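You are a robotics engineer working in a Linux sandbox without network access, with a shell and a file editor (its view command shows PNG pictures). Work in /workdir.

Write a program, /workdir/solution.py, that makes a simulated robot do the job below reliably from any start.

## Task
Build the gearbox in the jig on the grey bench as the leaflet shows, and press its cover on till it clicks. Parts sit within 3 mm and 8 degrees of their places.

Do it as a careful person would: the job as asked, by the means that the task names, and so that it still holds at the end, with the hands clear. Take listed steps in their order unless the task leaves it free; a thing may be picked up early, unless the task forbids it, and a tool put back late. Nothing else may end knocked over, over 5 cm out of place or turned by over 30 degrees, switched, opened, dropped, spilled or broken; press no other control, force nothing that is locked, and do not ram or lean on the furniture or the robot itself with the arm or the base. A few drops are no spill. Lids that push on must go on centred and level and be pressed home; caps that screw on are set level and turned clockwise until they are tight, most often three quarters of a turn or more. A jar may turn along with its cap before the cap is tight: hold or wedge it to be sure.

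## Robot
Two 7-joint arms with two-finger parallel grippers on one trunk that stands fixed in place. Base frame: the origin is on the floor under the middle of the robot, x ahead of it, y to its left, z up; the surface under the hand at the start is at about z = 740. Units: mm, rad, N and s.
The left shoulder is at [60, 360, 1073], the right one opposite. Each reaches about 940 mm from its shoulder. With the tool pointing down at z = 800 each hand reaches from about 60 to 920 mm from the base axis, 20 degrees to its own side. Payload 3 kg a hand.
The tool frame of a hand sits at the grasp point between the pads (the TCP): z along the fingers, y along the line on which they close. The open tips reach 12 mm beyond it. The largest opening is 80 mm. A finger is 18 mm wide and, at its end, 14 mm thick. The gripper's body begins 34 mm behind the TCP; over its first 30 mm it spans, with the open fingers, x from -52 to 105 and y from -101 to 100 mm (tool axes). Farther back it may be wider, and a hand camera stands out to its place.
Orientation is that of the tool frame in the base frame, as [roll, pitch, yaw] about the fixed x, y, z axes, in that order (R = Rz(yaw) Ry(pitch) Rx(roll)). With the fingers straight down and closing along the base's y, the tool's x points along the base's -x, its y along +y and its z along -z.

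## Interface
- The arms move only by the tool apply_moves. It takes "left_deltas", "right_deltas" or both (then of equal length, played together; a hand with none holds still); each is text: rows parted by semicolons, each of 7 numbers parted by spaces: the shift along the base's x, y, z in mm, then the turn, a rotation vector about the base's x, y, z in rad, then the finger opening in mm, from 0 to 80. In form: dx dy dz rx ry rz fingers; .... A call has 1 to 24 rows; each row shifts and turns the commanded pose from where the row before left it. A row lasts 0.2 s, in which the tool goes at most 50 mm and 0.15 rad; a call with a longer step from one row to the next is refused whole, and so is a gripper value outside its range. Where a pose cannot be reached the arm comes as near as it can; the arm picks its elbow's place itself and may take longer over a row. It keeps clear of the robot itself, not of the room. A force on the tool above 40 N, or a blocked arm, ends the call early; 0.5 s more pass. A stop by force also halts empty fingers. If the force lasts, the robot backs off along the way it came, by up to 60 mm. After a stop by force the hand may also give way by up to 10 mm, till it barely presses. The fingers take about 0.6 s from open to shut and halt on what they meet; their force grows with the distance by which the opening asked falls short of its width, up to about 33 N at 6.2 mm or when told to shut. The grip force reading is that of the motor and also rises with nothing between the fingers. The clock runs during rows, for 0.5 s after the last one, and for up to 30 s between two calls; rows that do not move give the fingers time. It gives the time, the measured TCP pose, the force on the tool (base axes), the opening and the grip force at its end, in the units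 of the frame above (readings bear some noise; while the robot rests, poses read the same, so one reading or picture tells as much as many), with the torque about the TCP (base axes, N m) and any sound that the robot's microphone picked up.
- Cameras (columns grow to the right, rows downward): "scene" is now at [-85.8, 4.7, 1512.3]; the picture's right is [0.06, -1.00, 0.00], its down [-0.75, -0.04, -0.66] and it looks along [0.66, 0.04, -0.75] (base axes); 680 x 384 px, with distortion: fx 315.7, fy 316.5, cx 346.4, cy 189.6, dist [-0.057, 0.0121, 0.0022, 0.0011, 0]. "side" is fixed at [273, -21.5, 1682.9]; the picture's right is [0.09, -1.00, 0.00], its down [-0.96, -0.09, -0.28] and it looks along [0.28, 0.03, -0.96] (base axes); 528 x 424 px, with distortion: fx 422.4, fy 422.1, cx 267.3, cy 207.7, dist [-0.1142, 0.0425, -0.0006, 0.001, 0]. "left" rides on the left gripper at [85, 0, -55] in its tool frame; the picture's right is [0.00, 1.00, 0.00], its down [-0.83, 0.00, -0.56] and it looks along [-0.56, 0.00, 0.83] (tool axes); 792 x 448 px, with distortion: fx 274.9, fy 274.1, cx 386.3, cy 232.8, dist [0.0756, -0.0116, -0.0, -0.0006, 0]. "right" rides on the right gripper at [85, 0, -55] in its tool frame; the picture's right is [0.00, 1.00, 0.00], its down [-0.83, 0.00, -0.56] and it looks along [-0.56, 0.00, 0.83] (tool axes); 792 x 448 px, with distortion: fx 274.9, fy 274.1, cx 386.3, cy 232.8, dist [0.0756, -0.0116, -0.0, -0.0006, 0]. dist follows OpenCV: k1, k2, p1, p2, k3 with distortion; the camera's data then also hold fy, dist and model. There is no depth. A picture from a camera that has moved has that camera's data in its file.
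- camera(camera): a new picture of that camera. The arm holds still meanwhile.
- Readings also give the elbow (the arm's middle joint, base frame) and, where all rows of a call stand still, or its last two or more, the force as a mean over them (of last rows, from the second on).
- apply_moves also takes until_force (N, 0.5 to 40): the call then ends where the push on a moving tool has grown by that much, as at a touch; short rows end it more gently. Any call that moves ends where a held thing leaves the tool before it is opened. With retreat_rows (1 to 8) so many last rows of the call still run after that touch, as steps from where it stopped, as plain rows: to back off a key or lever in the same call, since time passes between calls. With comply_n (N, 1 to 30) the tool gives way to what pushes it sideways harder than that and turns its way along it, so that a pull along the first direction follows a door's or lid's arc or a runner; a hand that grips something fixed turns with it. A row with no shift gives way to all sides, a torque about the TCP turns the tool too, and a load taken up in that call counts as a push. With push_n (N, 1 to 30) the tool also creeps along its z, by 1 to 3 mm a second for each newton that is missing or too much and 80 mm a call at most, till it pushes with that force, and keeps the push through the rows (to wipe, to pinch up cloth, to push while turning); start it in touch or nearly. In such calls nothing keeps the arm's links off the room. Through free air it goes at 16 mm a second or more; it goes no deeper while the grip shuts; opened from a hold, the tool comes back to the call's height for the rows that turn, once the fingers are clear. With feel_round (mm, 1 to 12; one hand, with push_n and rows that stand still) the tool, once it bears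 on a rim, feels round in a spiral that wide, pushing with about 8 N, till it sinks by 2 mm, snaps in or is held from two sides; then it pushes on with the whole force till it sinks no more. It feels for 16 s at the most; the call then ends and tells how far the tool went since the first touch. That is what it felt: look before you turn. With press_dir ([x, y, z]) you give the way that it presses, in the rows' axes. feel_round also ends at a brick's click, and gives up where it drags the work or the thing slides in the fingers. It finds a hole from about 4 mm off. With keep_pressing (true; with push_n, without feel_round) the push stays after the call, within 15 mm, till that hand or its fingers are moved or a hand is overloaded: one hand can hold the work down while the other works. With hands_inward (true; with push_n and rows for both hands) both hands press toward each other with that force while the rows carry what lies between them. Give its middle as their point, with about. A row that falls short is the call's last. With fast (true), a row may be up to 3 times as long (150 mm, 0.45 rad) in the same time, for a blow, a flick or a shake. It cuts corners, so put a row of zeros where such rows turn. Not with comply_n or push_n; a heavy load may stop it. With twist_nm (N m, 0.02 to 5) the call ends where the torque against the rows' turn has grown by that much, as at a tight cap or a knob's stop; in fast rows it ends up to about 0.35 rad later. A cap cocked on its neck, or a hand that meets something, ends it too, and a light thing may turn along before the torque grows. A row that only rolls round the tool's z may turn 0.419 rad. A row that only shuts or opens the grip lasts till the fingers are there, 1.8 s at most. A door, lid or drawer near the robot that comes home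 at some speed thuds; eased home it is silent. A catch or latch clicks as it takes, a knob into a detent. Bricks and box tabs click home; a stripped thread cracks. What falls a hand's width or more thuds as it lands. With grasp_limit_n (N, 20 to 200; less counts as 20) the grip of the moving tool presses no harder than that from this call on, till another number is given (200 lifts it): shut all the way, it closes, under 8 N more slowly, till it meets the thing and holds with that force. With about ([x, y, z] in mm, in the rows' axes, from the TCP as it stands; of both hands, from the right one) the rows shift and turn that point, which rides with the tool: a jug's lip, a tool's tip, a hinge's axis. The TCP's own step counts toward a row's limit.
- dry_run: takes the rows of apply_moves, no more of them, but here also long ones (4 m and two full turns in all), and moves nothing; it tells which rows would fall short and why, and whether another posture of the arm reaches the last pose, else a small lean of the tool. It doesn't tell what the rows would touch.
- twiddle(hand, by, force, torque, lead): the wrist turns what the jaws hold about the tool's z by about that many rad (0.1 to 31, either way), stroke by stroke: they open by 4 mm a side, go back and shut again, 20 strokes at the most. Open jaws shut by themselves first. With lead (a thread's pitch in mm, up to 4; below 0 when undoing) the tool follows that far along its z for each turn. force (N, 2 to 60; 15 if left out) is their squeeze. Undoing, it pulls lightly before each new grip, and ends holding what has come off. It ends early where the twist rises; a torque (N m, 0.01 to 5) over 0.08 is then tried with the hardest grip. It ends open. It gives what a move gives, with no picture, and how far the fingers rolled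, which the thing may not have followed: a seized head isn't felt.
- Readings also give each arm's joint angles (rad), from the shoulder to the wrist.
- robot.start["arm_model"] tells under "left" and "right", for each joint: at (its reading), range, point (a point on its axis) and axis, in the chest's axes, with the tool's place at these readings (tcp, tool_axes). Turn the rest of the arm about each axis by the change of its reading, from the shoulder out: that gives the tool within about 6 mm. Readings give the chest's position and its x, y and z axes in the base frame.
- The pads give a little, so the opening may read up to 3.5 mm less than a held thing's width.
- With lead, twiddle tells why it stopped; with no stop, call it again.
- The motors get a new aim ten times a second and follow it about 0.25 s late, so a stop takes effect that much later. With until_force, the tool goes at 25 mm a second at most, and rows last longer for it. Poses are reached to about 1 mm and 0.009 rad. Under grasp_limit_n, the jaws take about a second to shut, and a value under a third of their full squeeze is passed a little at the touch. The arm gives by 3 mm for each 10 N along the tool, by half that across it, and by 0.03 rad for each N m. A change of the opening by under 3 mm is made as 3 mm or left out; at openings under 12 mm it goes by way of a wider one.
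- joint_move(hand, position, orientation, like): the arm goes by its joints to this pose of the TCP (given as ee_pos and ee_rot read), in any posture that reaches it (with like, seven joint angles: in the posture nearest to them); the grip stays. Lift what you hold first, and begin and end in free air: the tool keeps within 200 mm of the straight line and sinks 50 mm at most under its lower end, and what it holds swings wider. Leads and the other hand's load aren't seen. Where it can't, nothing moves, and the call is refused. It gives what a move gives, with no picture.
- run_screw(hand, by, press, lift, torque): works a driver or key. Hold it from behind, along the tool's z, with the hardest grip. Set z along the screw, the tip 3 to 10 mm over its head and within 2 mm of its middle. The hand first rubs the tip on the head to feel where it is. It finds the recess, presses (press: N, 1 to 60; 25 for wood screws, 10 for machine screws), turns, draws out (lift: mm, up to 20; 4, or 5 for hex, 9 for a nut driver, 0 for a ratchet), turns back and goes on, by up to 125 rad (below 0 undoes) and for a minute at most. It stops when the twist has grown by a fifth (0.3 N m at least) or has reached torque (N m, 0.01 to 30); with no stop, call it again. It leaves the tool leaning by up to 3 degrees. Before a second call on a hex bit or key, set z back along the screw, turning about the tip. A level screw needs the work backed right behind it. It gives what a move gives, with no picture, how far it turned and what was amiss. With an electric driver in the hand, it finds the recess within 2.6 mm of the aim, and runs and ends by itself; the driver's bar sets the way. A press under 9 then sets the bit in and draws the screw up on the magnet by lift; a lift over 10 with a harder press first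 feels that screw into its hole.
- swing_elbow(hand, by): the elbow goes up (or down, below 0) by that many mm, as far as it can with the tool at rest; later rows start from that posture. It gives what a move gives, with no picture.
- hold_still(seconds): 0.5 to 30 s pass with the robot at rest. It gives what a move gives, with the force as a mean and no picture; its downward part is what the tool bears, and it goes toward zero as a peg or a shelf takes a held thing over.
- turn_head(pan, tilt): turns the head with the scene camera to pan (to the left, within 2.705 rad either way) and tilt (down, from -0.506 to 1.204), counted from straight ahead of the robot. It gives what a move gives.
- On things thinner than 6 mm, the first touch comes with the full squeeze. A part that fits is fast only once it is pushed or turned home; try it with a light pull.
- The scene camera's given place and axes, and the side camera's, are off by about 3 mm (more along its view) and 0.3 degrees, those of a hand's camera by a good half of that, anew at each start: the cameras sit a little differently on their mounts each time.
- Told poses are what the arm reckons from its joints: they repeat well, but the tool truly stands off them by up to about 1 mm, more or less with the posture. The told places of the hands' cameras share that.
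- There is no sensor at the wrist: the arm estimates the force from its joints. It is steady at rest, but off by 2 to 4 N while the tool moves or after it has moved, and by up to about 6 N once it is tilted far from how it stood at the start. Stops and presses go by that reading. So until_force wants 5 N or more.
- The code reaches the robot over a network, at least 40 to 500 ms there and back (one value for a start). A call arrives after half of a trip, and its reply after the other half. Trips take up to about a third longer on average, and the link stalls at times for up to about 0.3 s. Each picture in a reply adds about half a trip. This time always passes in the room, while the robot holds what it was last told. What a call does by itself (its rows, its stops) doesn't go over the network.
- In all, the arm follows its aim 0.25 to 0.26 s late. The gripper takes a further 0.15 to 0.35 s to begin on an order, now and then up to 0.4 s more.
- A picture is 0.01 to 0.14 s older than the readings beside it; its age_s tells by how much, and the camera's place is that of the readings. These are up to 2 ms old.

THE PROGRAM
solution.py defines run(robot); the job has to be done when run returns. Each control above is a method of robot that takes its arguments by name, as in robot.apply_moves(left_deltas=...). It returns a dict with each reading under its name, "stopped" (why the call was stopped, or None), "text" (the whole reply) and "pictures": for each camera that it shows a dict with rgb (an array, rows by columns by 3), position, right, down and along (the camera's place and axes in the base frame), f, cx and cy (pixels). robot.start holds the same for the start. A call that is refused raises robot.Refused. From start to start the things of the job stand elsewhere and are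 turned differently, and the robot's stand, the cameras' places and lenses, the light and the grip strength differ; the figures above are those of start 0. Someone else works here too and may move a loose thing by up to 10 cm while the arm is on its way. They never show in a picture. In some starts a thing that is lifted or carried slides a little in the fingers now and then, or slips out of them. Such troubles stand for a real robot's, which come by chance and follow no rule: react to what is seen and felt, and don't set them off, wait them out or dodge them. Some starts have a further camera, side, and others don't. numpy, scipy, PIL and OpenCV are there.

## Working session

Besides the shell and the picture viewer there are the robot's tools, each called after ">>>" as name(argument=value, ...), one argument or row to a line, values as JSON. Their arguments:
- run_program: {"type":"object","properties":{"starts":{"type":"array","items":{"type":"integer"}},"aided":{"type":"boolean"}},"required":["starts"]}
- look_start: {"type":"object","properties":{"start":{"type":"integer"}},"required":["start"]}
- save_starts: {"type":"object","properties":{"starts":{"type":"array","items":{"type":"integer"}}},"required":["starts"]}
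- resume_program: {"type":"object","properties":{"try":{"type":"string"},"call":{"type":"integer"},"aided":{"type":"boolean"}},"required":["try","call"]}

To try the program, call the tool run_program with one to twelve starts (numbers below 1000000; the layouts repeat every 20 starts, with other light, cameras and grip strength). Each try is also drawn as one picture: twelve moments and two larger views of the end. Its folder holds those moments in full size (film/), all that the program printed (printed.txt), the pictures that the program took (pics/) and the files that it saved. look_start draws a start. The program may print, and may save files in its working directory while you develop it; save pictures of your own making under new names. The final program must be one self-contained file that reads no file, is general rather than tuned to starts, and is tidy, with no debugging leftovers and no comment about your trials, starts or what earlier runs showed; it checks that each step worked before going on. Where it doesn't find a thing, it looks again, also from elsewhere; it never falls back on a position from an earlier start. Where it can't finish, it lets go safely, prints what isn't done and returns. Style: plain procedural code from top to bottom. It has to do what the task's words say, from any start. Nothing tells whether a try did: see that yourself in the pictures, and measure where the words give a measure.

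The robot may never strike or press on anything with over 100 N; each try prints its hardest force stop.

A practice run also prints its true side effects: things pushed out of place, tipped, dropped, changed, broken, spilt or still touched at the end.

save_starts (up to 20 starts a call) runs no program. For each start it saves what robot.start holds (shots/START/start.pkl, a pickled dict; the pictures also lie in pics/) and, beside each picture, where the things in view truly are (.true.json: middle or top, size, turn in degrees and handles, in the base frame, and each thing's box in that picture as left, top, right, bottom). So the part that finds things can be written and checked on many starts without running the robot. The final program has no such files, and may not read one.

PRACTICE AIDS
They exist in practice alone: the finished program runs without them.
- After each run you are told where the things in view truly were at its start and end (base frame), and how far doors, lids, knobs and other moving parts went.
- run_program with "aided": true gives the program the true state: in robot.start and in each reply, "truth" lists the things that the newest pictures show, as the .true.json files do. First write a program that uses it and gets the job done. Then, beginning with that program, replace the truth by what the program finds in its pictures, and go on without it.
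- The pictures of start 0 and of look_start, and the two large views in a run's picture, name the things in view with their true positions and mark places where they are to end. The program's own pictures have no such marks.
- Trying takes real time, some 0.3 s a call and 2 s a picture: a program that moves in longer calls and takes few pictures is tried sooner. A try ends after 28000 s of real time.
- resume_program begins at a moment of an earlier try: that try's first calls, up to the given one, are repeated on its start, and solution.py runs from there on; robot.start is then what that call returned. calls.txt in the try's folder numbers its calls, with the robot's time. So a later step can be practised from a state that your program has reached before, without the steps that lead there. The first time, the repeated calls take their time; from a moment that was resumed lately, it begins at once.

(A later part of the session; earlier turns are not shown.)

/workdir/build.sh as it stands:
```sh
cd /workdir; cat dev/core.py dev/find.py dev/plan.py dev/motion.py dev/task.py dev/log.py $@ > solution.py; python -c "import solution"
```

>>> run_program(
  starts=[0,14,12,5],
  aided=true,
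)

```text
start 0: the program ran to its end; ended at 1045 s after 722 calls; force stops 0; side effects: none; picture: runs/022_start0/film.png
truly, at the start (base frame, mm): pinion motor middle [470.0, 147.0, 748.0], turned 16.0 degrees; yellow crown gear middle [730.0, 86.0, 745.0], turned -7.0 degrees; blue spur gear middle [575.0, 197.0, 760.0], turned -90.0 degrees; green cam gear middle [575.0, 113.0, 760.0], turned -90.0 degrees; white plunger middle [575.0, -160.0, 757.0], turned 90.0 degrees; black lever middle [560.0, -256.0, 747.0], turned 8.0 degrees; labelled cover middle [715.0, -112.0, 744.0], turned -69.0 degrees; open housing middle [615.0, -20.0, 754.0], turned -90.0 degrees; orange fish middle [730.0, -360.0, 759.0], turned -140.0 degrees; pond disc middle [600.0, -405.0, 754.0], turned -90.0 degrees; orange fish middle [730.0, -404.0, 759.0], turned -90.0 degrees; gearbox leaflet middle [891.0, 45.0, 873.0], turned -83.0 degrees; orange fish middle [730.0, -448.0, 759.0], turned -40.0 degrees; purple fish middle [730.0, -492.0, 759.0], turned -115.0 degrees
truly, at the end (base frame, mm): pinion motor middle [615.0, 18.0, 757.0], turned -90.0 degrees; yellow crown gear middle [615.0, -2.0, 758.0], turned -90.0 degrees; green cam gear middle [615.0, -19.0, 758.0], turned -90.0 degrees; white plunger middle [614.0, -57.0, 754.0], turned 91.0 degrees; black lever middle [620.0, -37.0, 757.0], turned -90.0 degrees; labelled cover middle [615.0, -26.0, 767.0], turned -90.0 degrees; game tub middle [615.0, -619.0, 755.0], turned -90.0 degrees; game motor middle [566.0, -781.0, 748.0], turned -4.0 degrees; pond disc middle [600.0, -405.0, 754.0], turned -90.0 degrees; purple fish middle [730.0, -580.0, 759.0], turned -15.0 degrees; purple fish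 middle [730.0, -536.0, 759.0], turned -65.0 degrees
Not finished: the cover is not in its place.

start 14: the program ran to its end; ended at 682 s after 454 calls; force stops 10, the hardest at 44 N; side effects: none; picture: runs/022_start14/film.png
truly, at the start (base frame, mm): pinion motor middle [515.0, 97.0, 748.0], turned -17.0 degrees; yellow crown gear middle [548.0, -153.0, 746.0], turned 128.0 degrees; blue spur gear middle [575.0, 197.0, 760.0], turned -90.0 degrees; green cam gear middle [575.0, 113.0, 760.0], turned -90.0 degrees; white plunger middle [575.0, -160.0, 757.0], turned 90.0 degrees; black lever middle [513.0, -240.0, 747.0], turned 118.0 degrees; labelled cover middle [675.0, -185.0, 754.0], turned -90.0 degrees; orange fish middle [730.0, -360.0, 759.0], turned -140.0 degrees; open housing middle [615.0, -20.0, 754.0], turned -90.0 degrees; pond disc middle [600.0, -405.0, 754.0], turned -90.0 degrees; orange fish middle [730.0, -404.0, 759.0], turned -90.0 degrees; gearbox leaflet middle [854.0, -62.0, 873.0], turned -78.0 degrees; orange fish middle [730.0, -448.0, 759.0], turned -40.0 degrees; purple fish middle [730.0, -492.0, 759.0], turned -115.0 degrees
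truly, at the end (base frame, mm): pinion motor middle [615.0, 17.0, 757.0], turned -90.0 degrees; yellow crown gear middle [614.0, -5.0, 757.0], turned -111.0 degrees; blue spur gear middle [575.0, 197.0, 760.0], turned -90.0 degrees; green cam gear middle [575.0, 113.0, 760.0], turned -90.0 degrees; white plunger middle [575.0, -160.0, 757.0], turned 90.0 degrees; black lever middle [513.0, -240.0, 747.0], turned 118.0 degrees; labelled cover middle [675.0, -185.0, 754.0], turned -90.0 degrees; game tub middle [615.0, -619.0, 755.0], turned -90.0 degrees; game motor middle [566.0, -781.0, 748.0], turned -4.0 degrees; pond disc middle [600.0, -405.0, 754.0], turned -90.0 degrees; purple fish middle [730.0, -580.0, 759.0], turned -15.0 degrees; purple fish middle [730.0, -536.0, 759.0], turned -65.0 degrees
Not finished: the crown gear is not in its place.

start 12: the program ran to its end; ended at 632 s after 421 calls; force stops 0; side effects: none; picture: runs/022_start12/film.png
truly, at the start (base frame, mm): pinion motor middle [715.0, 307.0, 748.0], turned -58.0 degrees; yellow crown gear middle [587.0, -59.0, 745.0], turned -1.0 degrees; blue spur gear middle [675.0, 247.0, 760.0], turned -90.0 degrees; green cam gear middle [675.0, 163.0, 760.0], turned -90.0 degrees; white plunger middle [675.0, -110.0, 757.0], turned 90.0 degrees; black lever middle [717.0, -75.0, 747.0], turned -14.0 degrees; labelled cover middle [775.0, -135.0, 754.0], turned -90.0 degrees; open housing middle [715.0, 30.0, 754.0], turned -90.0 degrees; pond disc middle [700.0, -355.0, 754.0], turned -90.0 degrees
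truly, at the end (base frame, mm): pinion motor middle [715.0, 68.0, 757.0], turned -90.0 degrees; yellow crown gear middle [716.0, 48.0, 758.0], turned -90.0 degrees; blue spur gear middle [715.0, 40.0, 758.0], turned -90.0 degrees; green cam gear middle [715.0, 31.0, 758.0], turned -90.0 degrees; white plunger middle [715.0, -5.0, 754.0], turned 91.0 degrees; black lever middle [721.0, 13.0, 757.0], turned -89.0 degrees; labelled cover middle [775.0, -135.0, 754.0], turned -90.0 degrees; game motor middle [666.0, -730.0, 748.0], turned -4.0 degrees; game tub middle [715.0, -569.0, 755.0], turned -90.0 degrees
Not finished: the motor is not in its place.

start 5: the program ran to its end; ended at 2741 s after 1184 calls; force stops 0; side effects: none; picture: runs/022_start5/film.png
truly, at the start (base frame, mm): pinion motor middle [494.0, 156.0, 748.0], turned 74.0 degrees; yellow crown gear middle [521.0, -62.0, 745.0], turned -56.0 degrees; blue spur gear middle [575.0, 197.0, 760.0], turned -90.0 degrees; green cam gear middle [575.0, 113.0, 760.0], turned -90.0 degrees; white plunger middle [575.0, -160.0, 757.0], turned 90.0 degrees; black lever middle [575.0, 44.0, 746.0], turned -133.0 degrees; labelled cover middle [631.0, -185.0, 744.0], turned -94.0 degrees; gearbox leaflet middle [839.0, -17.0, 873.0], turned -94.0 degrees; orange fish middle [730.0, -360.0, 759.0], turned -140.0 degrees; open housing middle [615.0, -20.0, 754.0], turned -90.0 degrees; orange fish middle [730.0, -404.0, 759.0], turned -90.0 degrees; pond disc middle [600.0, -405.0, 754.0], turned -90.0 degrees; orange fish middle [730.0, -448.0, 759.0], turned -40.0 degrees; purple fish middle [730.0, -492.0, 759.0], turned -115.0 degrees; purple fish middle [730.0, -536.0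, 759.0], turned -65.0 degrees
truly, at the end (base frame, mm): pinion motor middle [616.0, 17.0, 757.0], turned -90.0 degrees; yellow crown gear middle [615.0, -2.0, 758.0], turned -91.0 degrees; blue spur gear middle [615.0, -10.0, 758.0], turned -91.0 degrees; green cam gear middle [615.0, -20.0, 758.0], turned -90.0 degrees; white plunger middle [615.0, -55.0, 754.0], turned 90.0 degrees; black lever middle [575.0, 44.0, 746.0], turned -133.0 degrees; labelled cover middle [631.0, -185.0, 744.0], turned -94.0 degrees; open housing middle [615.0, -20.0, 754.0], turned -90.0 degrees; gearbox leaflet middle [839.0, -17.0, 873.0], turned -94.0 degrees; pond disc middle [600.0, -405.0, 754.0], turned -90.0 degrees; orange fish middle [730.0, -360.0, 759.0], turned -140.0 degrees; orange fish middle [730.0, -404.0, 759.0], turned -90.0 degrees
Not finished: the lever is not in its place.
```

```bash
cd /workdir; ls; ls dev; wc -l dev/*.py; ls runs | tail -20; cat dev/build.sh
```

```text
build.sh
dev
pics
runs
shots
solution.py
start0
survey
survey2
bundle.pkl
bundle.py
bundle2.py
core.py
data.py
dbg.py
e1.py
e2.py
e3.py
e4.py
e5.py
e6.py
e7.py
find.py
fix.py
geo.py
lib0.py
log.py
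mont.py
motion.py
plan.py
shape.py
show.py
task.py
tune.py
viz.py
   40 dev/bundle.py
   61 dev/bundle2.py
  342 dev/core.py
   34 dev/data.py
   53 dev/dbg.py
   39 dev/e1.py
   18 dev/e2.py
   17 dev/e3.py
   31 dev/e4.py
   18 dev/e5.py
   29 dev/e6.py
   20 dev/e7.py
  145 dev/find.py
   13 dev/fix.py
   30 dev/geo.py
   59 dev/lib0.py
   76 dev/log.py
   18 dev/mont.py
  193 dev/motion.py
  192 dev/plan.py
   92 dev/shape.py
   12 dev/show.py
  260 dev/task.py
   25 dev/tune.py
   33 dev/viz.py
 1850 total
018_start7
018_start8
018_start9
019_start10
019_start11
019_start12
019_start13
019_start14
019_start15
019_start16
019_start17
019_start18
019_start19
020_start6
021_start0
021_start14
022_start0
022_start12
022_start14
022_start5cat: dev/build.sh: No such file or directory
```

```bash
cd /workdir/dev; cat core.py
```

```text
from itertools import product

import cv2
import numpy as np
from scipy import ndimage
from scipy.spatial import ConvexHull
from scipy.spatial.transform import Rotation


# ---------------------------------------------------------------- frames

def shift(x=0.0, y=0.0, z=0.0):
    frame = np.eye(4)
    frame[:3, 3] = x, y, z
    return frame


def spin(vector):
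    frame = np.eye(4)
    frame[:3, :3] = Rotation.from_rotvec(vector).as_matrix()
    return frame


def turn(axis, degrees):
    return spin(np.radians(degrees) * np.eye(3)["xyz".index(axis)])


def inverse(frame):
    return np.linalg.inv(frame)


def carry(frame, points):
    return np.asarray(points, float) @ frame[:3, :3].T + frame[:3, 3]


def nudged(frame, step):
    """The frame shifted by step[:3] (mm) and turned by step[3:] (rad) in its own axes."""
    return frame @ shift(*step[:3]) @ spin(step[3:])


def difference(frame, other):
    """The step that nudges frame to other."""
    between = inverse(frame) @ other
    return np.r_[between[:3, 3], Rotation.from_matrix(between[:3, :3]).as_rotvec()]


def unit(vectors):
    return vectors / np.maximum(np.linalg.norm(vectors, axis=-1, keepdims=True), 1e-9)


def heading(vector):
    return np.degrees(np.arctan2(vector[1], vector[0]))


# ---------------------------------------------------------------- shapes

def solid(colour, corners):
    """A convex piece of a model. Pieces without a colour only hide what is behind them."""
    planes = np.unique(ConvexHull(corners).equations.round(6), axis=0)
    return {"colour": colour, "corners": corners, "planes": planes}


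def block(colour, xs, ys, zs):
    return solid(colour, np.array([[x, y, z] for x in xs for y in ys for z in zs], float))


def rod(colour, axis, ends, radius, flat=99.0, sides=20):
    angles = (np.arange(sides) + 0.5) * 2 * np.pi / sides
    corners = np.array([[end, radius * np.cos(a), np.clip(radius * np.sin(a), -flat, flat)]
                        for end in ends for a in angles])
    return solid(colour, corners if axis == "x" else corners[:, [1, 0, 2]])


def gear(colour, *wheels):
    return [rod(colour, "y", ends, radius) for ends, radius in wheels] + [rod("steel", "y", (-10, 10), 0.75, sides=8)]


def placed(model, frame):
    """The model's pieces, moved by frame."""
    back = inverse(frame)
    return [{"colour": piece["colour"], "corners": carry(frame, piece["corners"]), "planes": piece["planes"] @ back}
            for piece in model]


def corners_of(model):
    return np.vstack([piece["corners"] for piece in model])


def lowest(model, frame):
    return carry(frame, corners_of(model))[:, 2].min()


def distances(points, pieces):
    """How far each point lies outside the nearest of the pieces; below 0 it is inside."""
    return np.min([(points @ piece["planes"][:, :3].T + piece["planes"][:, 3]).max(axis=-1) for piece in pieces], axis=0)


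def both_sides(colour, xs, ys, zs):
    return [block(colour, xs, side * np.array(ys), zs) for side in (1, -1)]


MODELS = {
    "motor": [rod("blue", "x", (-14.9, -10.7), 10, 7.5, 32), rod("steel", "x", (-10.7, 9.7), 10, 7.5, 32),
              rod("steel", "x", (12, 16), 2.6, sides=12)],
    "crown gear": gear("yellow", ((4.0, 6.2), 6.9), ((-5.3, 4.0), 3.2)),
    "spur gear": gear("blue", ((-4.7, -2.4), 4.9), ((-7.5, -4.7), 2.4)),
    "cam gear": gear("green", ((-7.6, -5.1), 5.85), ((-5.1, -1.5), 3.1), ((-1.5, 4.6), 4.0)),
    "plunger": [rod("white", "x", (-15, 0), 3.8), block("white", (0, 4), (-3.4, 3.4), (-3.7, 3.5)),
                block("white", (4, 12.6), (-3.25, 3.25), (-3.7, -0.2)),
                block("white", (12.6, 15), (-3.25, 3.25), (-3.7, 2.7))],
    "lever": [rod("black", "y", (-3.2, 3.2), 3.65), block("black", (-8.5, 18.6), (-1.75, 1.75), (-1.75, 1.75)),
              block("black", (14.3, 18.6), (-1.75, 1.75), (0, 7.9)),
              block("black", (-1.8, 1.8), (-1.75, 1.75), (-9.4, 0))],
    "cover": [block("orange", (-54.9, 17.2), (-12, 12), (0, 8.5)),
              solid("orange", np.array([[x, side * y, z] for x in (10, 54.9) for side in (1, -1)
                                        for y, z in ((9.4, 0), (9.4, 4.6), (7, 8.3), (3.5, 9.4))]))],
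}

# The housing's frame lies in the middle of its rim: x toward the narrow end, z up. The seats and the kit count from it.
SEATS = {"motor": shift(-37.6, 0, -3.2), "crown gear": shift(-17.5, 0, -2.2), "spur gear": shift(-9, 0, -2.2),
         "cam gear": shift(-0.5, 0, -2.2), "plunger": shift(36, 0, -6) @ turn("z", 180),
         "lever": shift(12.6, 5.2, -3), "cover": shift()}
HOUSING = [block("orange", (-54.8, 17.3), (-11.8, 11.8), (-12, 0)), block("orange", (0, 54.8), (-9.2, 9.2), (-12, 0))]
WALLS = (both_sides("orange", (-54.8, 17.4), (10.8, 12), (-12, 0)) + both_sides("orange", (-26, 17), (8.5, 9.5), (-12, 0))
         + both_sides("orange", (17.4, 54.8), (8.1, 9.4), (-12, 0))
         + [block("orange", (-54.8, 17.3), (-12, 12), (-12, -11)), block("orange", (0, 54.8), (-9.4, 9.4), (-12, -11)),
            block("orange", (-54.8, -53.6), (-12, 12), (-12, 0)), block("orange", (53.6, 54.8), (-9.4, 9.4), (-12, 0))])
JIG = ([block("tan", (-77, 77), (-30, 30), (-20, -12))]
       + both_sides("tan", (-63, 18), (12.5, 21), (-12, -4)) + both_sides("tan", (18, 63), (10, 21), (-12, -4))
       + [block("tan", end * np.array((55.5, 63)), (-21, 21), (-12, -4)) for end in (1, -1)]
       + [block("", end * np.array((52, 56)), (-5.5, 5.5), (-12, 0.2)) for end in (1, -1)])
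GEAR_RACK = [block("black", (-245, -105), (-60, -20), (-20, -17))] + [
    block("black", (x - 4, x + 4), (y - 0.6, y + 0.6), (-17, 2.1)) for x in (-217, -175, -133) for y in (-49, -31)]
HOLDERS = [block("tan", *sides) for sides in (
    ((110, 220), (-60, -20), (-20, -17)), ((128, 152), (-43, -37), (-17, -6.7)), ((178, 189), (-45, -35), (-17, 0)),
    ((195, 201), (-44, -36), (-17, 0)), ((115, 215), (53, 67), (-20, -17)), ((121, 129), (43, 77), (-20, -10)),
    ((201, 209), (43, 77), (-20, -10)))]
KIT = JIG + GEAR_RACK + HOLDERS

# A leaflet's frame lies in the middle of its foot, with x pointing behind it.
LEAFLET = [solid("paper", np.array([[x, y, z] for y in (-210, 210) for x, z in ((0, 5), (131, 264), (193, 5))], float))]
BENCH = 740.0
RIM = BENCH + 20


# ---------------------------------------------------------------- cameras

DOWN = turn("y", 180)
TIP = 12.4
MOUNT = shift(85, 0, -55) @ turn("y", -34.2) @ turn("z", 90)

# Straight edges of a finger's black pad as its hand's camera sees them; y counts from the pad's face.
PAD_EDGES = [((8.9, 8.0, 9.33), (8.9, 2.0, 9.33)), ((-7.22, 0.06, 10.85), (-8.78, 0.33, 9.31)),
             ((-8.76, -0.09, 1.85), (-8.85, 0.04, -4.15)), ((-8.76, 1.25, -5.53), (-8.23, 6.75, -5.95)),
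             ((-5.87, 7.92, -6.05), (4.62, 7.89, -6.11)), ((8.87, 9.34, -2.83), (8.75, 9.36, 7.26))]


def project(view, points):
    local = carry(view["from_world"], points)
    depth = np.maximum(local[..., 2], 1.0)
    x, y = local[..., 0] / depth, local[..., 1] / depth
    k1, k2, p1, p2, k3 = view["dist"]
    r2 = np.minimum(x * x + y * y, 4.0)
    k = 1 + r2 * (k1 + r2 * (k2 + r2 * k3))
    return np.stack([view["f"] * (x * k + 2 * p1 * x * y + p2 * (r2 + 2 * x * x)) + view["cx"],
                     view["fy"] * (y * k + p1 * (r2 + 2 * y * y) + 2 * p2 * x * y) + view["cy"]], -1)


def in_picture(view, pixels, margin=3):
    rows, columns = view["rgb"].shape[:2]
    return np.all((pixels >= margin) & (pixels < [columns - margin, rows - margin]), axis=-1)


def sample(image, pixels):
    pixels = pixels.astype(np.float32)
    return cv2.remap(image, pixels[..., 0], pixels[..., 1], cv2.INTER_CUBIC)


def fingers(gap):
    return (both_sides("", (-9.3, 9.3), (gap / 2 - 0.2, gap / 2 + 14), (-6.3, 11.4))
            + both_sides("", (-11, 11), (gap / 2 + 4, gap / 2 + 28), (-34, -6.3)))


def make_view(picture, camera, blockers=()):
    view = {key: picture[key] for key in ("rgb", "f", "fy", "cx", "cy", "dist")}
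    view.update(camera=camera, from_world=inverse(camera), blockers=list(blockers), maps={})
    return view


COLOUR_WEIGHTS = {"blue": (-1, 0, 1), "green": (-0.5, 1, -0.5), "yellow": (0.5, 0.5, -1), "orange": (1, -1, 0),
                  "black": (-1 / 3, -1 / 3, -1 / 3), "white": (0, 0, 1), "steel": (1 / 3, 1 / 3, 1 / 3),
                  "paper": (1 / 3, 1 / 3, 1 / 3), "tan": (0.5, 0.5, -1), "not blue": (1, 0, -1)}


def colour_map(view, colour):
    """A picture that is brighter on things of this colour than around them."""
    if colour not in view["maps"]:
        rgb = view["rgb"].astype(np.float32)
        if colour == "not orange":
            view["maps"][colour] = 450 * (rgb[..., 1] - rgb[..., 0]) / (rgb[..., 0] + rgb[..., 1] + 200)
        else:
            view["maps"][colour] = rgb @ np.array(COLOUR_WEIGHTS[colour], np.float32)
    return view["maps"][colour]


def contrast(inner, outer):
    """The colour map that best tells a thing from what lies behind it."""
    if outer == "orange":
        return "not orange"
    return "not blue" if (inner, outer) == ("steel", "blue") else inner


def find_edges(image, pixels, normals, reach, rises_too=False):
    """Where the image drops most along each normal: the offsets in pixels, and the drops."""
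    steps = np.arange(-reach - 1.5, reach + 1.6, 0.5)
    line = pixels[:, None] + steps[None, :, None] * normals[:, None]
    across = normals[:, None, ::-1] * [-1, 1]
    profile = sum(sample(image, line + k * across) for k in (-1, 0, 1)) / 3
    drop = (profile[:, :-4] + profile[:, 1:-3] - profile[:, 3:-1] - profile[:, 4:]) / 2
    drop = np.abs(drop) if rises_too else drop
    steps = steps[2:-2]
    best = np.argmax((drop * np.exp(-0.5 * (steps / (1.2 * reach)) ** 2))[:, 1:-1], axis=1) + 1
    before, peak, after = (drop[np.arange(len(pixels)), best + k] for k in (-1, 0, 1))
    fine = np.clip(0.5 * (before - after) / np.minimum(before - 2 * peak + after, -1e-6), -1, 1)
    return steps[best] + 0.5 * fine, peak


def first_hits(pieces, origin, rays):
    """The index of the piece that each ray meets first, or -1."""
    nearest, which = np.full(len(rays), np.inf), np.full(len(rays), -1)
    for index, piece in enumerate(pieces):
        planes = piece["planes"]
        slope = rays @ planes[:, :3].T
        reach = -(planes[:, :3] @ origin + planes[:, 3]) / np.where(np.abs(slope) < 1e-12, 1e-12, slope)
        enter = np.where(slope < 0, reach, -np.inf).max(axis=1)
        hit = (enter < np.where(slope >= 0, reach, np.inf).min(axis=1)) & (enter > 0) & (enter < nearest)
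        nearest[hit], which[hit] = enter[hit], index
    return which


def outline(model, frame, view, around, spacing):
    """Points along the model's visible outline: places, normals in the picture, colours inside and outside."""
    pieces = placed(model, frame) + view["blockers"] + list(around)
    eye = view["camera"][:3, 3]
    starts, ends, owners = [], [], []
    for index, piece in enumerate(pieces[:len(model)]):
        if piece["colour"]:
            ring = cv2.convexHull(project(view, piece["corners"]).astype(np.float32), returnPoints=False).ravel()
            starts.append(piece["corners"][ring])
            ends.append(piece["corners"][np.roll(ring, -1)])
            owners += [index] * len(ring)
    starts, ends, owners = np.vstack(starts), np.vstack(ends), np.array(owners)
    lengths = np.linalg.norm(ends - starts, axis=1)
    marks = np.arange(spacing / 2, lengths.sum(), spacing)
    edge = np.searchsorted(np.cumsum(lengths), marks)
    along = unit(ends - starts)[edge]
    points = ends[edge] - along * (np.cumsum(lengths)[edge] - marks)[:, None]
    owners = owners[edge]
    middles = np.array([piece["corners"].mean(axis=0) for piece in pieces[:len(model)]])
    outward = unit(np.cross(along, points - eye))
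    outward *= np.sign(np.sum(outward * (points - middles[owners]), axis=1))[:, None]
    inside, beside, beyond = first_hits(
        pieces, eye, np.vstack([points + step * outward - eye for step in (-0.05, 0.1, 0.6)])).reshape(3, -1)
    colours = np.array([piece["colour"] for piece in pieces] + [""])
    pixels = project(view, points)
    keep = ((inside == owners) & (colours[beside] != colours[owners]) & (colours[beside] == colours[beyond])
            & in_picture(view, pixels))
    normals = unit(project(view, points + 0.01 * along) - pixels)[:, ::-1] * [-1, 1]
    normals *= np.sign(np.sum(normals * (project(view, points + 0.01 * outward) - pixels), axis=1))[:, None]
    return points[keep], normals[keep], colours[owners][keep], colours[beside][keep]


def edge_misfits(model, frame, view, around, reach, spacing):
    """For each outline point: how far off its edge is seen (px), how sure that is, and how a nudge moves it."""
    points, normals, inner, outer = outline(model, frame, view, around, spacing)
    pixels = project(view, points)
    misfits, weights = np.zeros(len(points)), np.zeros(len(points))
    for colour, other in set(zip(inner, outer)):
        chosen = (inner == colour) & (outer == other)
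        kind = contrast(colour, other)
        misfits[chosen], drops = find_edges(colour_map(view, kind), pixels[chosen], normals[chosen], reach, kind == "steel")
        weights[chosen] = np.clip((drops - 5) / 12, 0, 1)
    local = carry(inverse(frame), points)
    slopes = np.stack([np.sum(normals * (project(view, carry(nudged(frame, step), local)) - pixels), axis=1) / 1e-3
                       for step in 1e-3 * np.eye(6)], axis=1)
    return misfits, weights, slopes


def fit(model, guess, views, leeway, reaches=(6, 4, 2.5, 2, 2), around=(), spacing=0.6, start=None):
    """Lays the model's outline on the edges in the views.

    leeway: how far the frame may differ from the guess along (mm) and about (degrees) its own axes.
    Returns the frame and the share of the outline that lies on edges.
    """
    stiffness = np.diag(1 / (np.array(leeway, float) * np.r_[1, 1, 1, np.radians([1, 1, 1])]) ** 2)
    frame, share = guess if start is None else start, 0.0
    for reach in reaches:
        misfits, weights, slopes = map(np.concatenate, zip(*[
            edge_misfits(model, frame, view, around, reach, spacing) for view in views]))
        if len(misfits) < 8:
            return frame, 0.0
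        drift, step = difference(guess, frame), np.zeros(6)
        for width in (reach, reach / 2, reach / 4):
            trust = weights / (1 + ((misfits - slopes @ step) / width) ** 2)
            step = np.linalg.solve(slopes.T * trust @ slopes + stiffness, slopes.T * trust @ misfits - stiffness @ drift)
        frame = nudged(frame, step)
        share = np.mean(weights * (np.abs(misfits - slopes @ step) < 1.25))
    return frame, share


def pad_misfits(picture, mount, gap, reach):
    """How far the pads' edges are seen off their expected places, how sure that is, and how a nudge moves them."""
    view = make_view(picture, mount)
    starts, ends = (np.array(PAD_EDGES)[:, k] + [0, gap / 2, 0] for k in (0, 1))
    points = np.vstack(np.linspace(starts, ends, 7))
    along = np.tile(ends - starts, (7, 1))
    points, along = np.vstack([points, points * [1, -1, 1]]), np.vstack([-along, along * [1, -1, 1]])
    pixels = project(view, points)
    normals = unit(project(view, points + 0.001 * along) - pixels)[:, ::-1] * [1, -1]
    misfits, drops = find_edges(colour_map(view, "black"), pixels, normals, reach)
    slopes = np.stack([np.sum(normals * (project(make_view(picture, nudged(mount, step)), points) - pixels), axis=1)
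                       for step in 1e-3 * np.eye(6)], axis=1) / 1e-3
    return misfits, np.clip((drops - 5) / 15, 0, 1), slopes


def fit_mount(shots):
    """The camera's true place on the hand, from pictures of the fingers at known openings, and how well it fits."""
    stiffness = np.diag(0.1 / np.r_[2, 2, 5, np.radians([0.3, 0.3, 0.3])] ** 2)
    results = []
    for depth in (0, -5, 5):
        mount = MOUNT @ shift(z=depth)
        for reach in (10, 7, 4, 2, 2):
            misfits, weights, slopes = map(np.concatenate, zip(*[
                pad_misfits(picture, mount, gap, reach) for picture, gap in shots]))
            drift, step = difference(MOUNT, mount), np.zeros(6)
            for width in (reach, reach / 2, reach / 5):
                trust = weights / (1 + ((misfits - slopes @ step) / width) ** 2)
                step = np.linalg.solve(slopes.T * trust @ slopes + stiffness,
                                       slopes.T * trust @ misfits - stiffness @ drift)
            mount = nudged(mount, step)
        results.append((mount, np.mean(weights * (np.abs(misfits) < 0.6))))
    return max(results, key=lambda result: result[1])
```

```bash
cd /workdir/dev; cat find.py plan.py
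```

```text
# ---------------------------------------------------------------- finding things

# Lowest and highest brightness, red over green, blue over green and saturation, counted against the bench's grey.
COLOUR_RANGES = {"blue": ((0.2, 0, 1.3, 0), (2, 0.9, 99, 1)), "green": ((0.2, 0, 0, 0), (2, 0.72, 0.85, 1)),
                 "yellow": ((0.3, 1.1, 0, 0), (2, 1.55, 0.5, 1)), "orange": ((0.3, 1.7, 0, 0), (2, 99, 0.8, 1)),
                 "white": ((1.25, 0.9, 0.9, 0), (9, 1.1, 1.1, 1)), "black": ((0, 0.8, 0.8, 0), (0.52, 1.2, 1.25, 1)),
                 "any": ((0.2, 0, 0, 0.35), (2, 99, 99, 1))}

# The ways in which each part may lie, as turns about its x and y.
POSTURES = {"motor": [(0, 0)], "crown gear": [(20.5, 0), (0, 0), (-58, 0)], "spur gear": [(0, 0), (-18.5, 0), (38, 0)],
            "cam gear": [(0, 0), (-11, 0), (65, 0)], "plunger": [(0, 0), (90, 0), (-90, 0), (180, 0)],
            "lever": [(0, 25), (0, 0), (0, 50), (90, 0), (-90, 0), (180, -15)], "cover": [(0, 0), (30, 0), (-30, 0)]}

WORK_MIDDLE, WORK_REACH = np.array([620, 0]), np.array([270, 450])


def colour_marks(view, colour, known):
    """2 on pixels of this colour, 0 on those that the fingers or known things of this colour cover, else 1."""
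    light = view["rgb"] / np.median(view["rgb"], axis=(0, 1)) + 1e-3
    traits = np.dstack([light.mean(axis=2), light[..., 0] / light[..., 1], light[..., 2] / light[..., 1],
                        np.ptp(light, axis=2) / light.max(axis=2)])
    marks = 1 + cv2.inRange(traits, *COLOUR_RANGES[colour]) // 255
    for piece in view["blockers"] + [piece for piece in known if colour in (piece["colour"], "any")]:
        ring = cv2.convexHull(project(view, piece["corners"]).round().astype(np.int32))
        cv2.fillConvexPoly(marks, ring, 0)
        cv2.polylines(marks, [ring], True, 0, 5)
    return marks


def blobs(colour, views, middle, reach, step, known):
    """Clouds of points just above the bench that have this colour in most views that show them."""
    lines = [np.arange(-half, half, step) + centre for centre, half in zip(middle, reach)]
    grid = np.stack(np.meshgrid(*lines, np.arange(BENCH + 2, RIM + 6, 3), indexing="ij"), -1).astype(np.float32)
    flat = grid.reshape(len(grid), -1, 3)
    seen, votes = np.zeros((2, *flat.shape[:2]), np.uint8)
    for view in views:
        marks = cv2.dilate(colour_marks(view, colour, known), np.ones((3, 3), np.uint8))
        found = cv2.remap(marks, project(view, flat).astype(np.float32), None, cv2.INTER_NEAREST)
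        seen += found > 0
        votes += found > 1
    labels, _ = ndimage.label(((votes >= 2) & (votes >= 0.7 * seen)).reshape(grid.shape[:3]), np.ones((3, 3, 3)))
    return [grid[box][labels[box] == index + 1].astype(float) for index, box in enumerate(ndimage.find_objects(labels))]


def long_axis(cloud):
    return np.linalg.eigh(np.cov(cloud[:, :2].T, bias=True))[1][:, -1]


def best_views(views, point, count):
    """The nearest views that show the point."""
    eyes = [view["camera"][:3, 3] for view in views]
    showing = [(np.linalg.norm(point - eye), index) for index, (view, eye) in enumerate(zip(views, eyes))
               if in_picture(view, project(view, point), 15) and first_hits(view["blockers"], eye, [point - eye])[0] < 0]
    return [views[index] for _, index in sorted(showing)[:count]]


def find_leaflets(head_view, views):
    """The frames of the two leaflets: where a bright sheet of their size best stands out from the bench."""
    rim = [(0, y, 5) for y in np.linspace(-195, 195, 14)] + [(x, y, 5 + 2 * x) for y in (-210, 210) for x in (10, 20, 30)]
    inward = np.array([(2.7, 0, 5.4)] * 14 + [(0, 6, 0)] * 3 + [(0, -6, 0)] * 3)
    feet = np.stack(np.meshgrid(np.arange(600, 1050, 5), np.arange(-950, 700, 8), [BENCH]), -1).reshape(-1, 1, 3)
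    yaws, scores = np.arange(-24, 25, 2), []
    for yaw in yaws:
        inner, outer = (sample(colour_map(head_view, "paper"), project(head_view, feet + carry(turn("z", yaw), rim + step)))
                        for step in (inward, -inward))
        scores.append(np.clip(inner - outer, -10, 25).mean(axis=1) * (outer.min(axis=1) > 0))
    scores, frames = np.array(scores), []
    for _ in range(2):
        which, where = np.unravel_index(np.argmax(scores), scores.shape)
        guess = shift(*feet[where, 0]) @ turn("z", yaws[which])
        if scores.max() > 10:
            frames.append(fit(LEAFLET, guess, [head_view] + views, (10, 10, 0.1, 0.1, 0.1, 3), (5, 3, 2), spacing=8)[0])
        scores[:, np.abs(feet[:, 0, 1] - guess[1, 3]) < 400] = 0
    return frames


def find_kit(views):
    """The frame of the jig with its holders, and how well it fits."""
    results = [(None, 0.0)]
    for cloud in blobs("orange", views, WORK_MIDDLE, WORK_REACH, 3, []):
        middle, along = cloud.mean(axis=0), long_axis(cloud)
        lengths = (cloud[:, :2] - middle[:2]) @ along
        if 90 < np.ptp(lengths) < 150:
            for way in (along, -along):
                guess = shift(*middle[:2] + along * (lengths.min() + lengths.max()) / 2, RIM) @ turn("z", heading(way))
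                results.append(fit(KIT + HOUSING, guess, views, (9, 9, 0.1, 0.1, 0.1, 5), (10, 8, 5, 3, 2), spacing=5))
    return max(results, key=lambda result: result[1])


def find_clutter(views, known):
    """Upright prisms round the other colourful things on the bench."""
    clouds = [cloud for cloud in blobs("any", views, WORK_MIDDLE, WORK_REACH + 100, 4, known)
              if len(cloud) > 50 and np.median(distances(cloud, known)) > 20]
    return [solid("", np.vstack([cloud * [1, 1, 0] + [x, y, z] for x, y in product((-2, 2), repeat=2)
                                 for z in (BENCH, BENCH + 38)])) for cloud in clouds]


def levelled(name, frame):
    """The same pose, but a gear's frame is turned about its axle till its x is level."""
    return frame @ spin([0, np.arctan2(frame[2, 0], frame[2, 2]), 0]) if "gear" in name else frame


def possible(model, frame, around):
    """Whether a part could lie like this, without being sunk into the bench or into other things."""
    sunk = distances(carry(frame, corners_of(model)), around) < -1.5
    return lowest(model, frame) > BENCH - 4 and sunk.mean() < 0.1


def pose_in(name, cloud, views, around):
    """The part's pose that best explains a cloud of its colour, and how well it does."""
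    model = MODELS[name]
    coloured = corners_of([piece for piece in model if piece["colour"] == model[0]["colour"]])
    centre, middle = ((points.min(axis=0) + points.max(axis=0)) / 2 for points in (coloured, cloud))
    views = best_views(views, middle, 3)
    if len(views) < 2:
        return None, 0.0
    wide = 4 * views[0]["f"] / np.linalg.norm(middle - views[0]["camera"][:3, 3])
    tilt = 0.3 if name == "motor" else 8
    rough = []
    for roll, pitch in POSTURES[name]:
        for yaw in heading(long_axis(cloud)) + np.arange(0, 360, 180 if name == "cover" else 30):
            guess = shift(*middle) @ turn("z", yaw) @ turn("y", pitch) @ turn("x", roll) @ shift(*-centre)
            height = lowest(model, guess) - BENCH
            for sink in (0, height) if 2 < abs(height) < 12 else (0,):
                rough.append(fit(model, shift(z=-sink) @ guess, views, (5, 5, 5, tilt, tilt, 20),
                                 (wide, wide, wide / 2, 3), around, 1.5))
    rough.sort(key=lambda result: -result[1])
    results = [fit(model, frame, views, (3, 3, 3, tilt, tilt, 10), (4, 3, 2, 2), around) for frame, _ in rough[:5]]
    results = [(levelled(name, frame), share) for frame, share in results if possible(model, frame, around)]
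    return max(results + [(None, 0.0)], key=lambda result: result[1])


def find_part(name, views, middle, reach, known):
    """The poses, best first, at which the views may show the part within reach of middle, each with how well it fits."""
    model = MODELS[name]
    size = np.ptp(corners_of(model), axis=0).max()
    step = 1.0 if max(reach) < 100 else 2.0
    results = []
    for cloud in blobs(model[0]["colour"], views, middle, reach, step, known):
        extent = np.ptp(cloud[:, :2], axis=0).max()
        if len(cloud) * step ** 2 > 60 and size / 4 < extent < 1.2 * size + 16:
            results.append(pose_in(name, cloud, views, known))
    return sorted((result for result in results if result[1] > 0), key=lambda result: -result[1])


# ---------------------------------------------------------------- room for the hand

state = {}


def skin(xs, ys, zs, spacing, margin):
    """Points all over a box, each with the distance that it is to keep from things."""
    lines = [np.linspace(low, high, int((high - low) / spacing) + 2) for low, high in (xs, ys, zs)]
    grid = np.stack(np.meshgrid(*lines), -1).reshape(-1, 3)
    grid = grid[np.any((grid == grid.min(axis=0)) | (grid == grid.max(axis=0)), axis=1)]
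    return np.c_[grid, np.full(len(grid), margin)]


FINGER_SKIN = np.vstack([skin((-9.2, 9.2), (0, 14), (-6, TIP), 2, 0), skin((-11, 11), (4, 28), (-34, -6), 5, 1.5)])
BODY_SKIN = np.vstack([skin((-31, 31), (-70, 70), (-105, -34), 10, 5), skin((-22, 22), (-101, 101), (-105, -34), 10, 5),
                       skin((-53, -28), (-18, 18), (-78, -42), 10, 5), skin((31, 110), (-22, 22), (-80, -45), 10, 5),
                       skin((-50, 50), (-50, 50), (-270, -105), 20, 8)])
SHOULDERS = {"left": np.array([60.0, 360.0, 1073.0]), "right": np.array([60.0, -360.0, 1073.0])}


def hand_points(gaps):
    sides = [(FINGER_SKIN + [0, gap / 2, 0, 0]) * [1, side, 1, 1] for gap in gaps for side in (1, -1)]
    return np.vstack(sides + [BODY_SKIN])


def room(frame, gaps, pieces):
    """How many mm (5 at most) the hand has to spare at this pose, with the fingers at any of these openings."""
    points = hand_points(gaps)
    places, margins = carry(frame, points[:, :3]), points[:, 3]
    least = min(5.0, np.min(places[:, 2] - margins) - BENCH)
    for piece in pieces:
        near = places[:, 2] < piece["corners"][:, 2].max() + 13
        if near.any():
            least = min(least, np.min(distances(places[near], [piece]) - margins[near]))
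    return least


def wrist_angle(hand, frame):
    """How far the wrist is turned from the middle of its range at this pose, in degrees."""
    bearing = heading(frame[:3, 3] - SHOULDERS[hand])
    return (heading(frame[:3, 1]) - 90 - bearing + 45 * np.sign(SHOULDERS[hand][1]) + 180) % 360 - 180


def strain(hand, frame):
    """0 for an easy pose, 1 where the arm's reach or the wrist's range ends."""
    x, y, z = carry(inverse(frame), SHOULDERS[hand])
    stretch = np.hypot(np.hypot(x, y) - 88, z + 207)
    return max(0.0, (stretch - 640) / 70, (abs(wrist_angle(hand, frame)) - 110) / 42)


def known_things(without=None):
    """The kit, the housing's walls and the parts where they were last seen."""
    pieces = placed(KIT + WALLS, state["housing"]) if "housing" in state else []
    for name, frame in state["parts"].items():
        if name != without:
            pieces += placed(MODELS[name], frame)
    return pieces


def obstacles(without=None):
    return state["leaflets"] + state["clutter"] + known_things(without)


# ---------------------------------------------------------------- choosing a grip

def either_way(*angles):
    return [0] + [sign * angle for angle in angles for sign in (1, -1)]


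def grips(sites, width, tips, pitches=(0,), rolls=(0,), spins=(0,), slants=(0,), seats=False, cost=0):
    """A family of grips on a part, as frames of the tool in the part's axes.

    The fingers close along a site's y, and tips is where their ends lie from it. Pitches and rolls lean the tool on
    the part for good. Spins about a gear's axle, and slants, which the pads square as they close, lean it only while
    it takes the part. Only the grips that hold the part true to its axes are used to seat it.
    """
    found = []
    for site, tip, pitch, roll, twirl, slant, flip, play in product(
            sites, tips, pitches, rolls, spins, slants, (0, 180), (6, 3.5)):
        base = site @ turn("y", pitch) @ turn("x", roll)
        tail = shift(*tip) @ shift(z=TIP) @ turn("z", flip) @ DOWN
        lean = abs(pitch) / 12 * seats + abs(roll) / 6 + abs(twirl) / 24 + abs(slant) / 4
        found.append({"take": base @ turn("y", twirl) @ turn("x", slant) @ tail, "held": base @ tail, "seats": seats,
                      "gaps": (width, width + play), "cost": cost + lean + 6 - play})
    return found


def gear_grips(middle, thickness, tips, wheel, diameter):
    return (grips([shift(y=middle)], thickness, [tips], spins=either_way(12, 24), slants=either_way(7, 14, 20), seats=True)
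            + grips([shift(y=wheel) @ ENDWISE], diameter, [(0, 0, -2)], ANY_PITCH, cost=2))


ENDWISE = turn("z", 90)
ANY_PITCH = range(-180, 180, 6)
END_TIPS = [(0, 0, -2), (6, 0, -1.5), (-6, 0, -1.5)]
GRIPS = {
    "motor": grips([shift(-2)], 20, [(0, 0, -2)], either_way(6), seats=True)
    + grips([shift(-2)], 20, [(0, 0, -2)], either_way(12, 24), either_way(12, 20))
    + grips([shift(0.5) @ ENDWISE], 31, [(0, 0, -3.5)], either_way(12, 24), cost=2),
    "crown gear": gear_grips(5.1, 2.2, (2, 0, 3.7), 5.1, 13.8),
    "spur gear": gear_grips(-3.55, 2.3, (4.5, 0, 2.8), -3.55, 9.8),
    "cam gear": gear_grips(-1.5, 12.2, (2, 0, 2.4), -6.35, 11.7),
    "plunger": grips([shift(2)], 7.5, [(0, 0, -0.5)], either_way(6, 12, 24), slants=either_way(10), seats=True)
    + grips([ENDWISE], 30, END_TIPS, ANY_PITCH, cost=2),
    "lever": grips([shift(2)], 6.4, [(0, 0, 0)], either_way(6, 12, 24), slants=either_way(10), seats=True)
    + grips([shift(5) @ ENDWISE], 27.1, END_TIPS, ANY_PITCH, cost=2)
    + grips([shift(5, 0, 3) @ turn("y", -12) @ ENDWISE], 28.3, END_TIPS, ANY_PITCH, cost=3)
    + grips([shift(z=-2.9) @ turn("x", 90)], 13, END_TIPS, ANY_PITCH, cost=2),
    "cover": grips([shift(-3, 0, 1.5), shift(-20, 0, 1.5)], 24, [(0, 0, 0), (0, 0, 2)], either_way(6),
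                   slants=either_way(6, 12), seats=True)
    + grips([shift(-18.85, 7.7, 5) @ ENDWISE], 72.1, [(11.4, 0, -3.5)], range(-45, 1, 9), cost=4)
    + grips([shift(-18.85, -7.7, 5) @ ENDWISE], 72.1, [(-11.4, 0, -3.5)], range(0, 46, 9), cost=4),
}
# How far above its seat each part is let go at the least and at the most, in mm.
DROPS = {"motor": (5, 8), "crown gear": (1, 5), "spur gear": (1, 6), "cam gear": (1, 5), "plunger": (6, 9),
         "lever": (3, 6.5), "cover": (3, 5)}


def tightness(spare):
    """The cost of having only so many mm to spare."""
    return 2 * max(0.0, 2 - spare) + 8 * max(0.0, -spare) if spare > -1 else np.inf


def hand_cost(hand, frame):
    """The cost of the arm's strain at this pose, and of the failures that it has had there."""
    load = strain(hand, frame)
    doubt = sum(cost for other, pose, cost in state["doubts"]
                if other == hand and np.all(np.abs(frame - pose)[:3] < [0.15, 0.15, 0.15, 8]))
    return 10 * load ** 2 + doubt if load < 1 else np.inf


def free_spot(name):
    """The nearest place in front of the jig with room all round for the part and the fingers."""
    size = np.ptp(corners_of(MODELS[name]), axis=0).max()
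    spots = np.stack(np.meshgrid(np.arange(430, 620, 10), np.arange(-250, 251, 10), [BENCH + 2]), -1).reshape(-1, 3)
    clear = np.minimum(distances(spots, obstacles(name)), size / 2 + 70)
    return spots[np.argmax(clear - 0.05 * np.linalg.norm(spots[:, :2] - state["housing"][:2, 3], axis=1)), :2]


def ways_to_lay(name, hand, hold, spot):
    """Poses of the tool, cheapest first, from which the part comes to lie at the spot, turned well for seating."""
    points, ways = hand_points(hold["gaps"]), []
    sides = either_way(90) if name in ("lever", "plunger") else (0,)
    for side, roll, pitch in product(sides, either_way(4, 8, 16, 24), (0, 12, 25) if name == "lever" else (0,)):
        rest = turn("y", pitch) @ turn("x", side + roll)
        rest = shift(z=BENCH + 1 - lowest(MODELS[name], rest)) @ rest @ hold["held"]
        fall = max(0.0, BENCH + 0.5 - np.min(carry(rest, points[:, :3])[:, 2] - points[:, 3]))
        for yaw in either_way(30, 60, 90) if fall < 26 else ():
            frame = shift(*spot, fall) @ turn("z", heading((state["housing"] @ SEATS[name])[:3, 0]) + yaw) @ rest
            cost = fall / 3 + abs(side) / 5 + abs(roll) / 2 + (25 - pitch) / 12 * (name == "lever") + abs(yaw) / 45
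            ways.append((cost + hand_cost(hand, frame), frame))
    return sorted(ways, key=lambda way: way[0])


def way_to_lay(name, hand, hold, spot):
    """The cost of the best of those poses at which the hand has room, and that pose."""
    pieces = obstacles(name)
    for cost, frame in ways_to_lay(name, hand, hold, spot)[:12]:
        if room(frame, hold["gaps"], pieces) > 0.4:
            return cost, frame
    return np.inf, None


def way_to_seat(name, hand, hold):
    """The cost of the lowest pose of the tool from which the part can drop into its seat, and that pose."""
    pieces, (least, most) = obstacles(name), DROPS[name]
    for drop in np.arange(least, most + 0.1, 0.5):
        frame = state["housing"] @ shift(z=drop) @ SEATS[name] @ hold["held"]
        if hand_cost(hand, frame) < np.inf and room(frame, hold["gaps"], pieces) > 0.5:
            return hand_cost(hand, frame) + drop - least, frame
    return np.inf, None


def choose(name, preferred=None):
    """The best plan for bringing the part to its seat, or else to a free spot from which that can be done."""
    frame, pieces, spot = state["parts"][name], obstacles(name), free_spot(name)
    best = {"cost": np.inf}
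    for seats, hold in product((True, False), sorted(GRIPS[name], key=lambda hold: hold["cost"])):
        take = frame @ hold["take"]
        cost = hold["cost"] + (0 if seats else 15) + 4 * (1 + take[2, 2])
        if cost >= best["cost"] or take[2, 2] > -0.6 or (seats and not hold["seats"]):
            continue
        cost += tightness(min(room(take @ shift(z=-back), hold["gaps"], pieces) for back in (0, 12)))
        for hand in SHOULDERS:
            so_far = cost + hand_cost(hand, take) + (hand != preferred)
            if so_far < best["cost"]:
                rest, put = way_to_seat(name, hand, hold) if seats else way_to_lay(name, hand, hold, spot)
                if so_far + rest < best["cost"]:
                    best = dict(hold, cost=so_far + rest, hand=hand, take=take, put=put, seats=seats)
    return best if best["cost"] < np.inf else None
```

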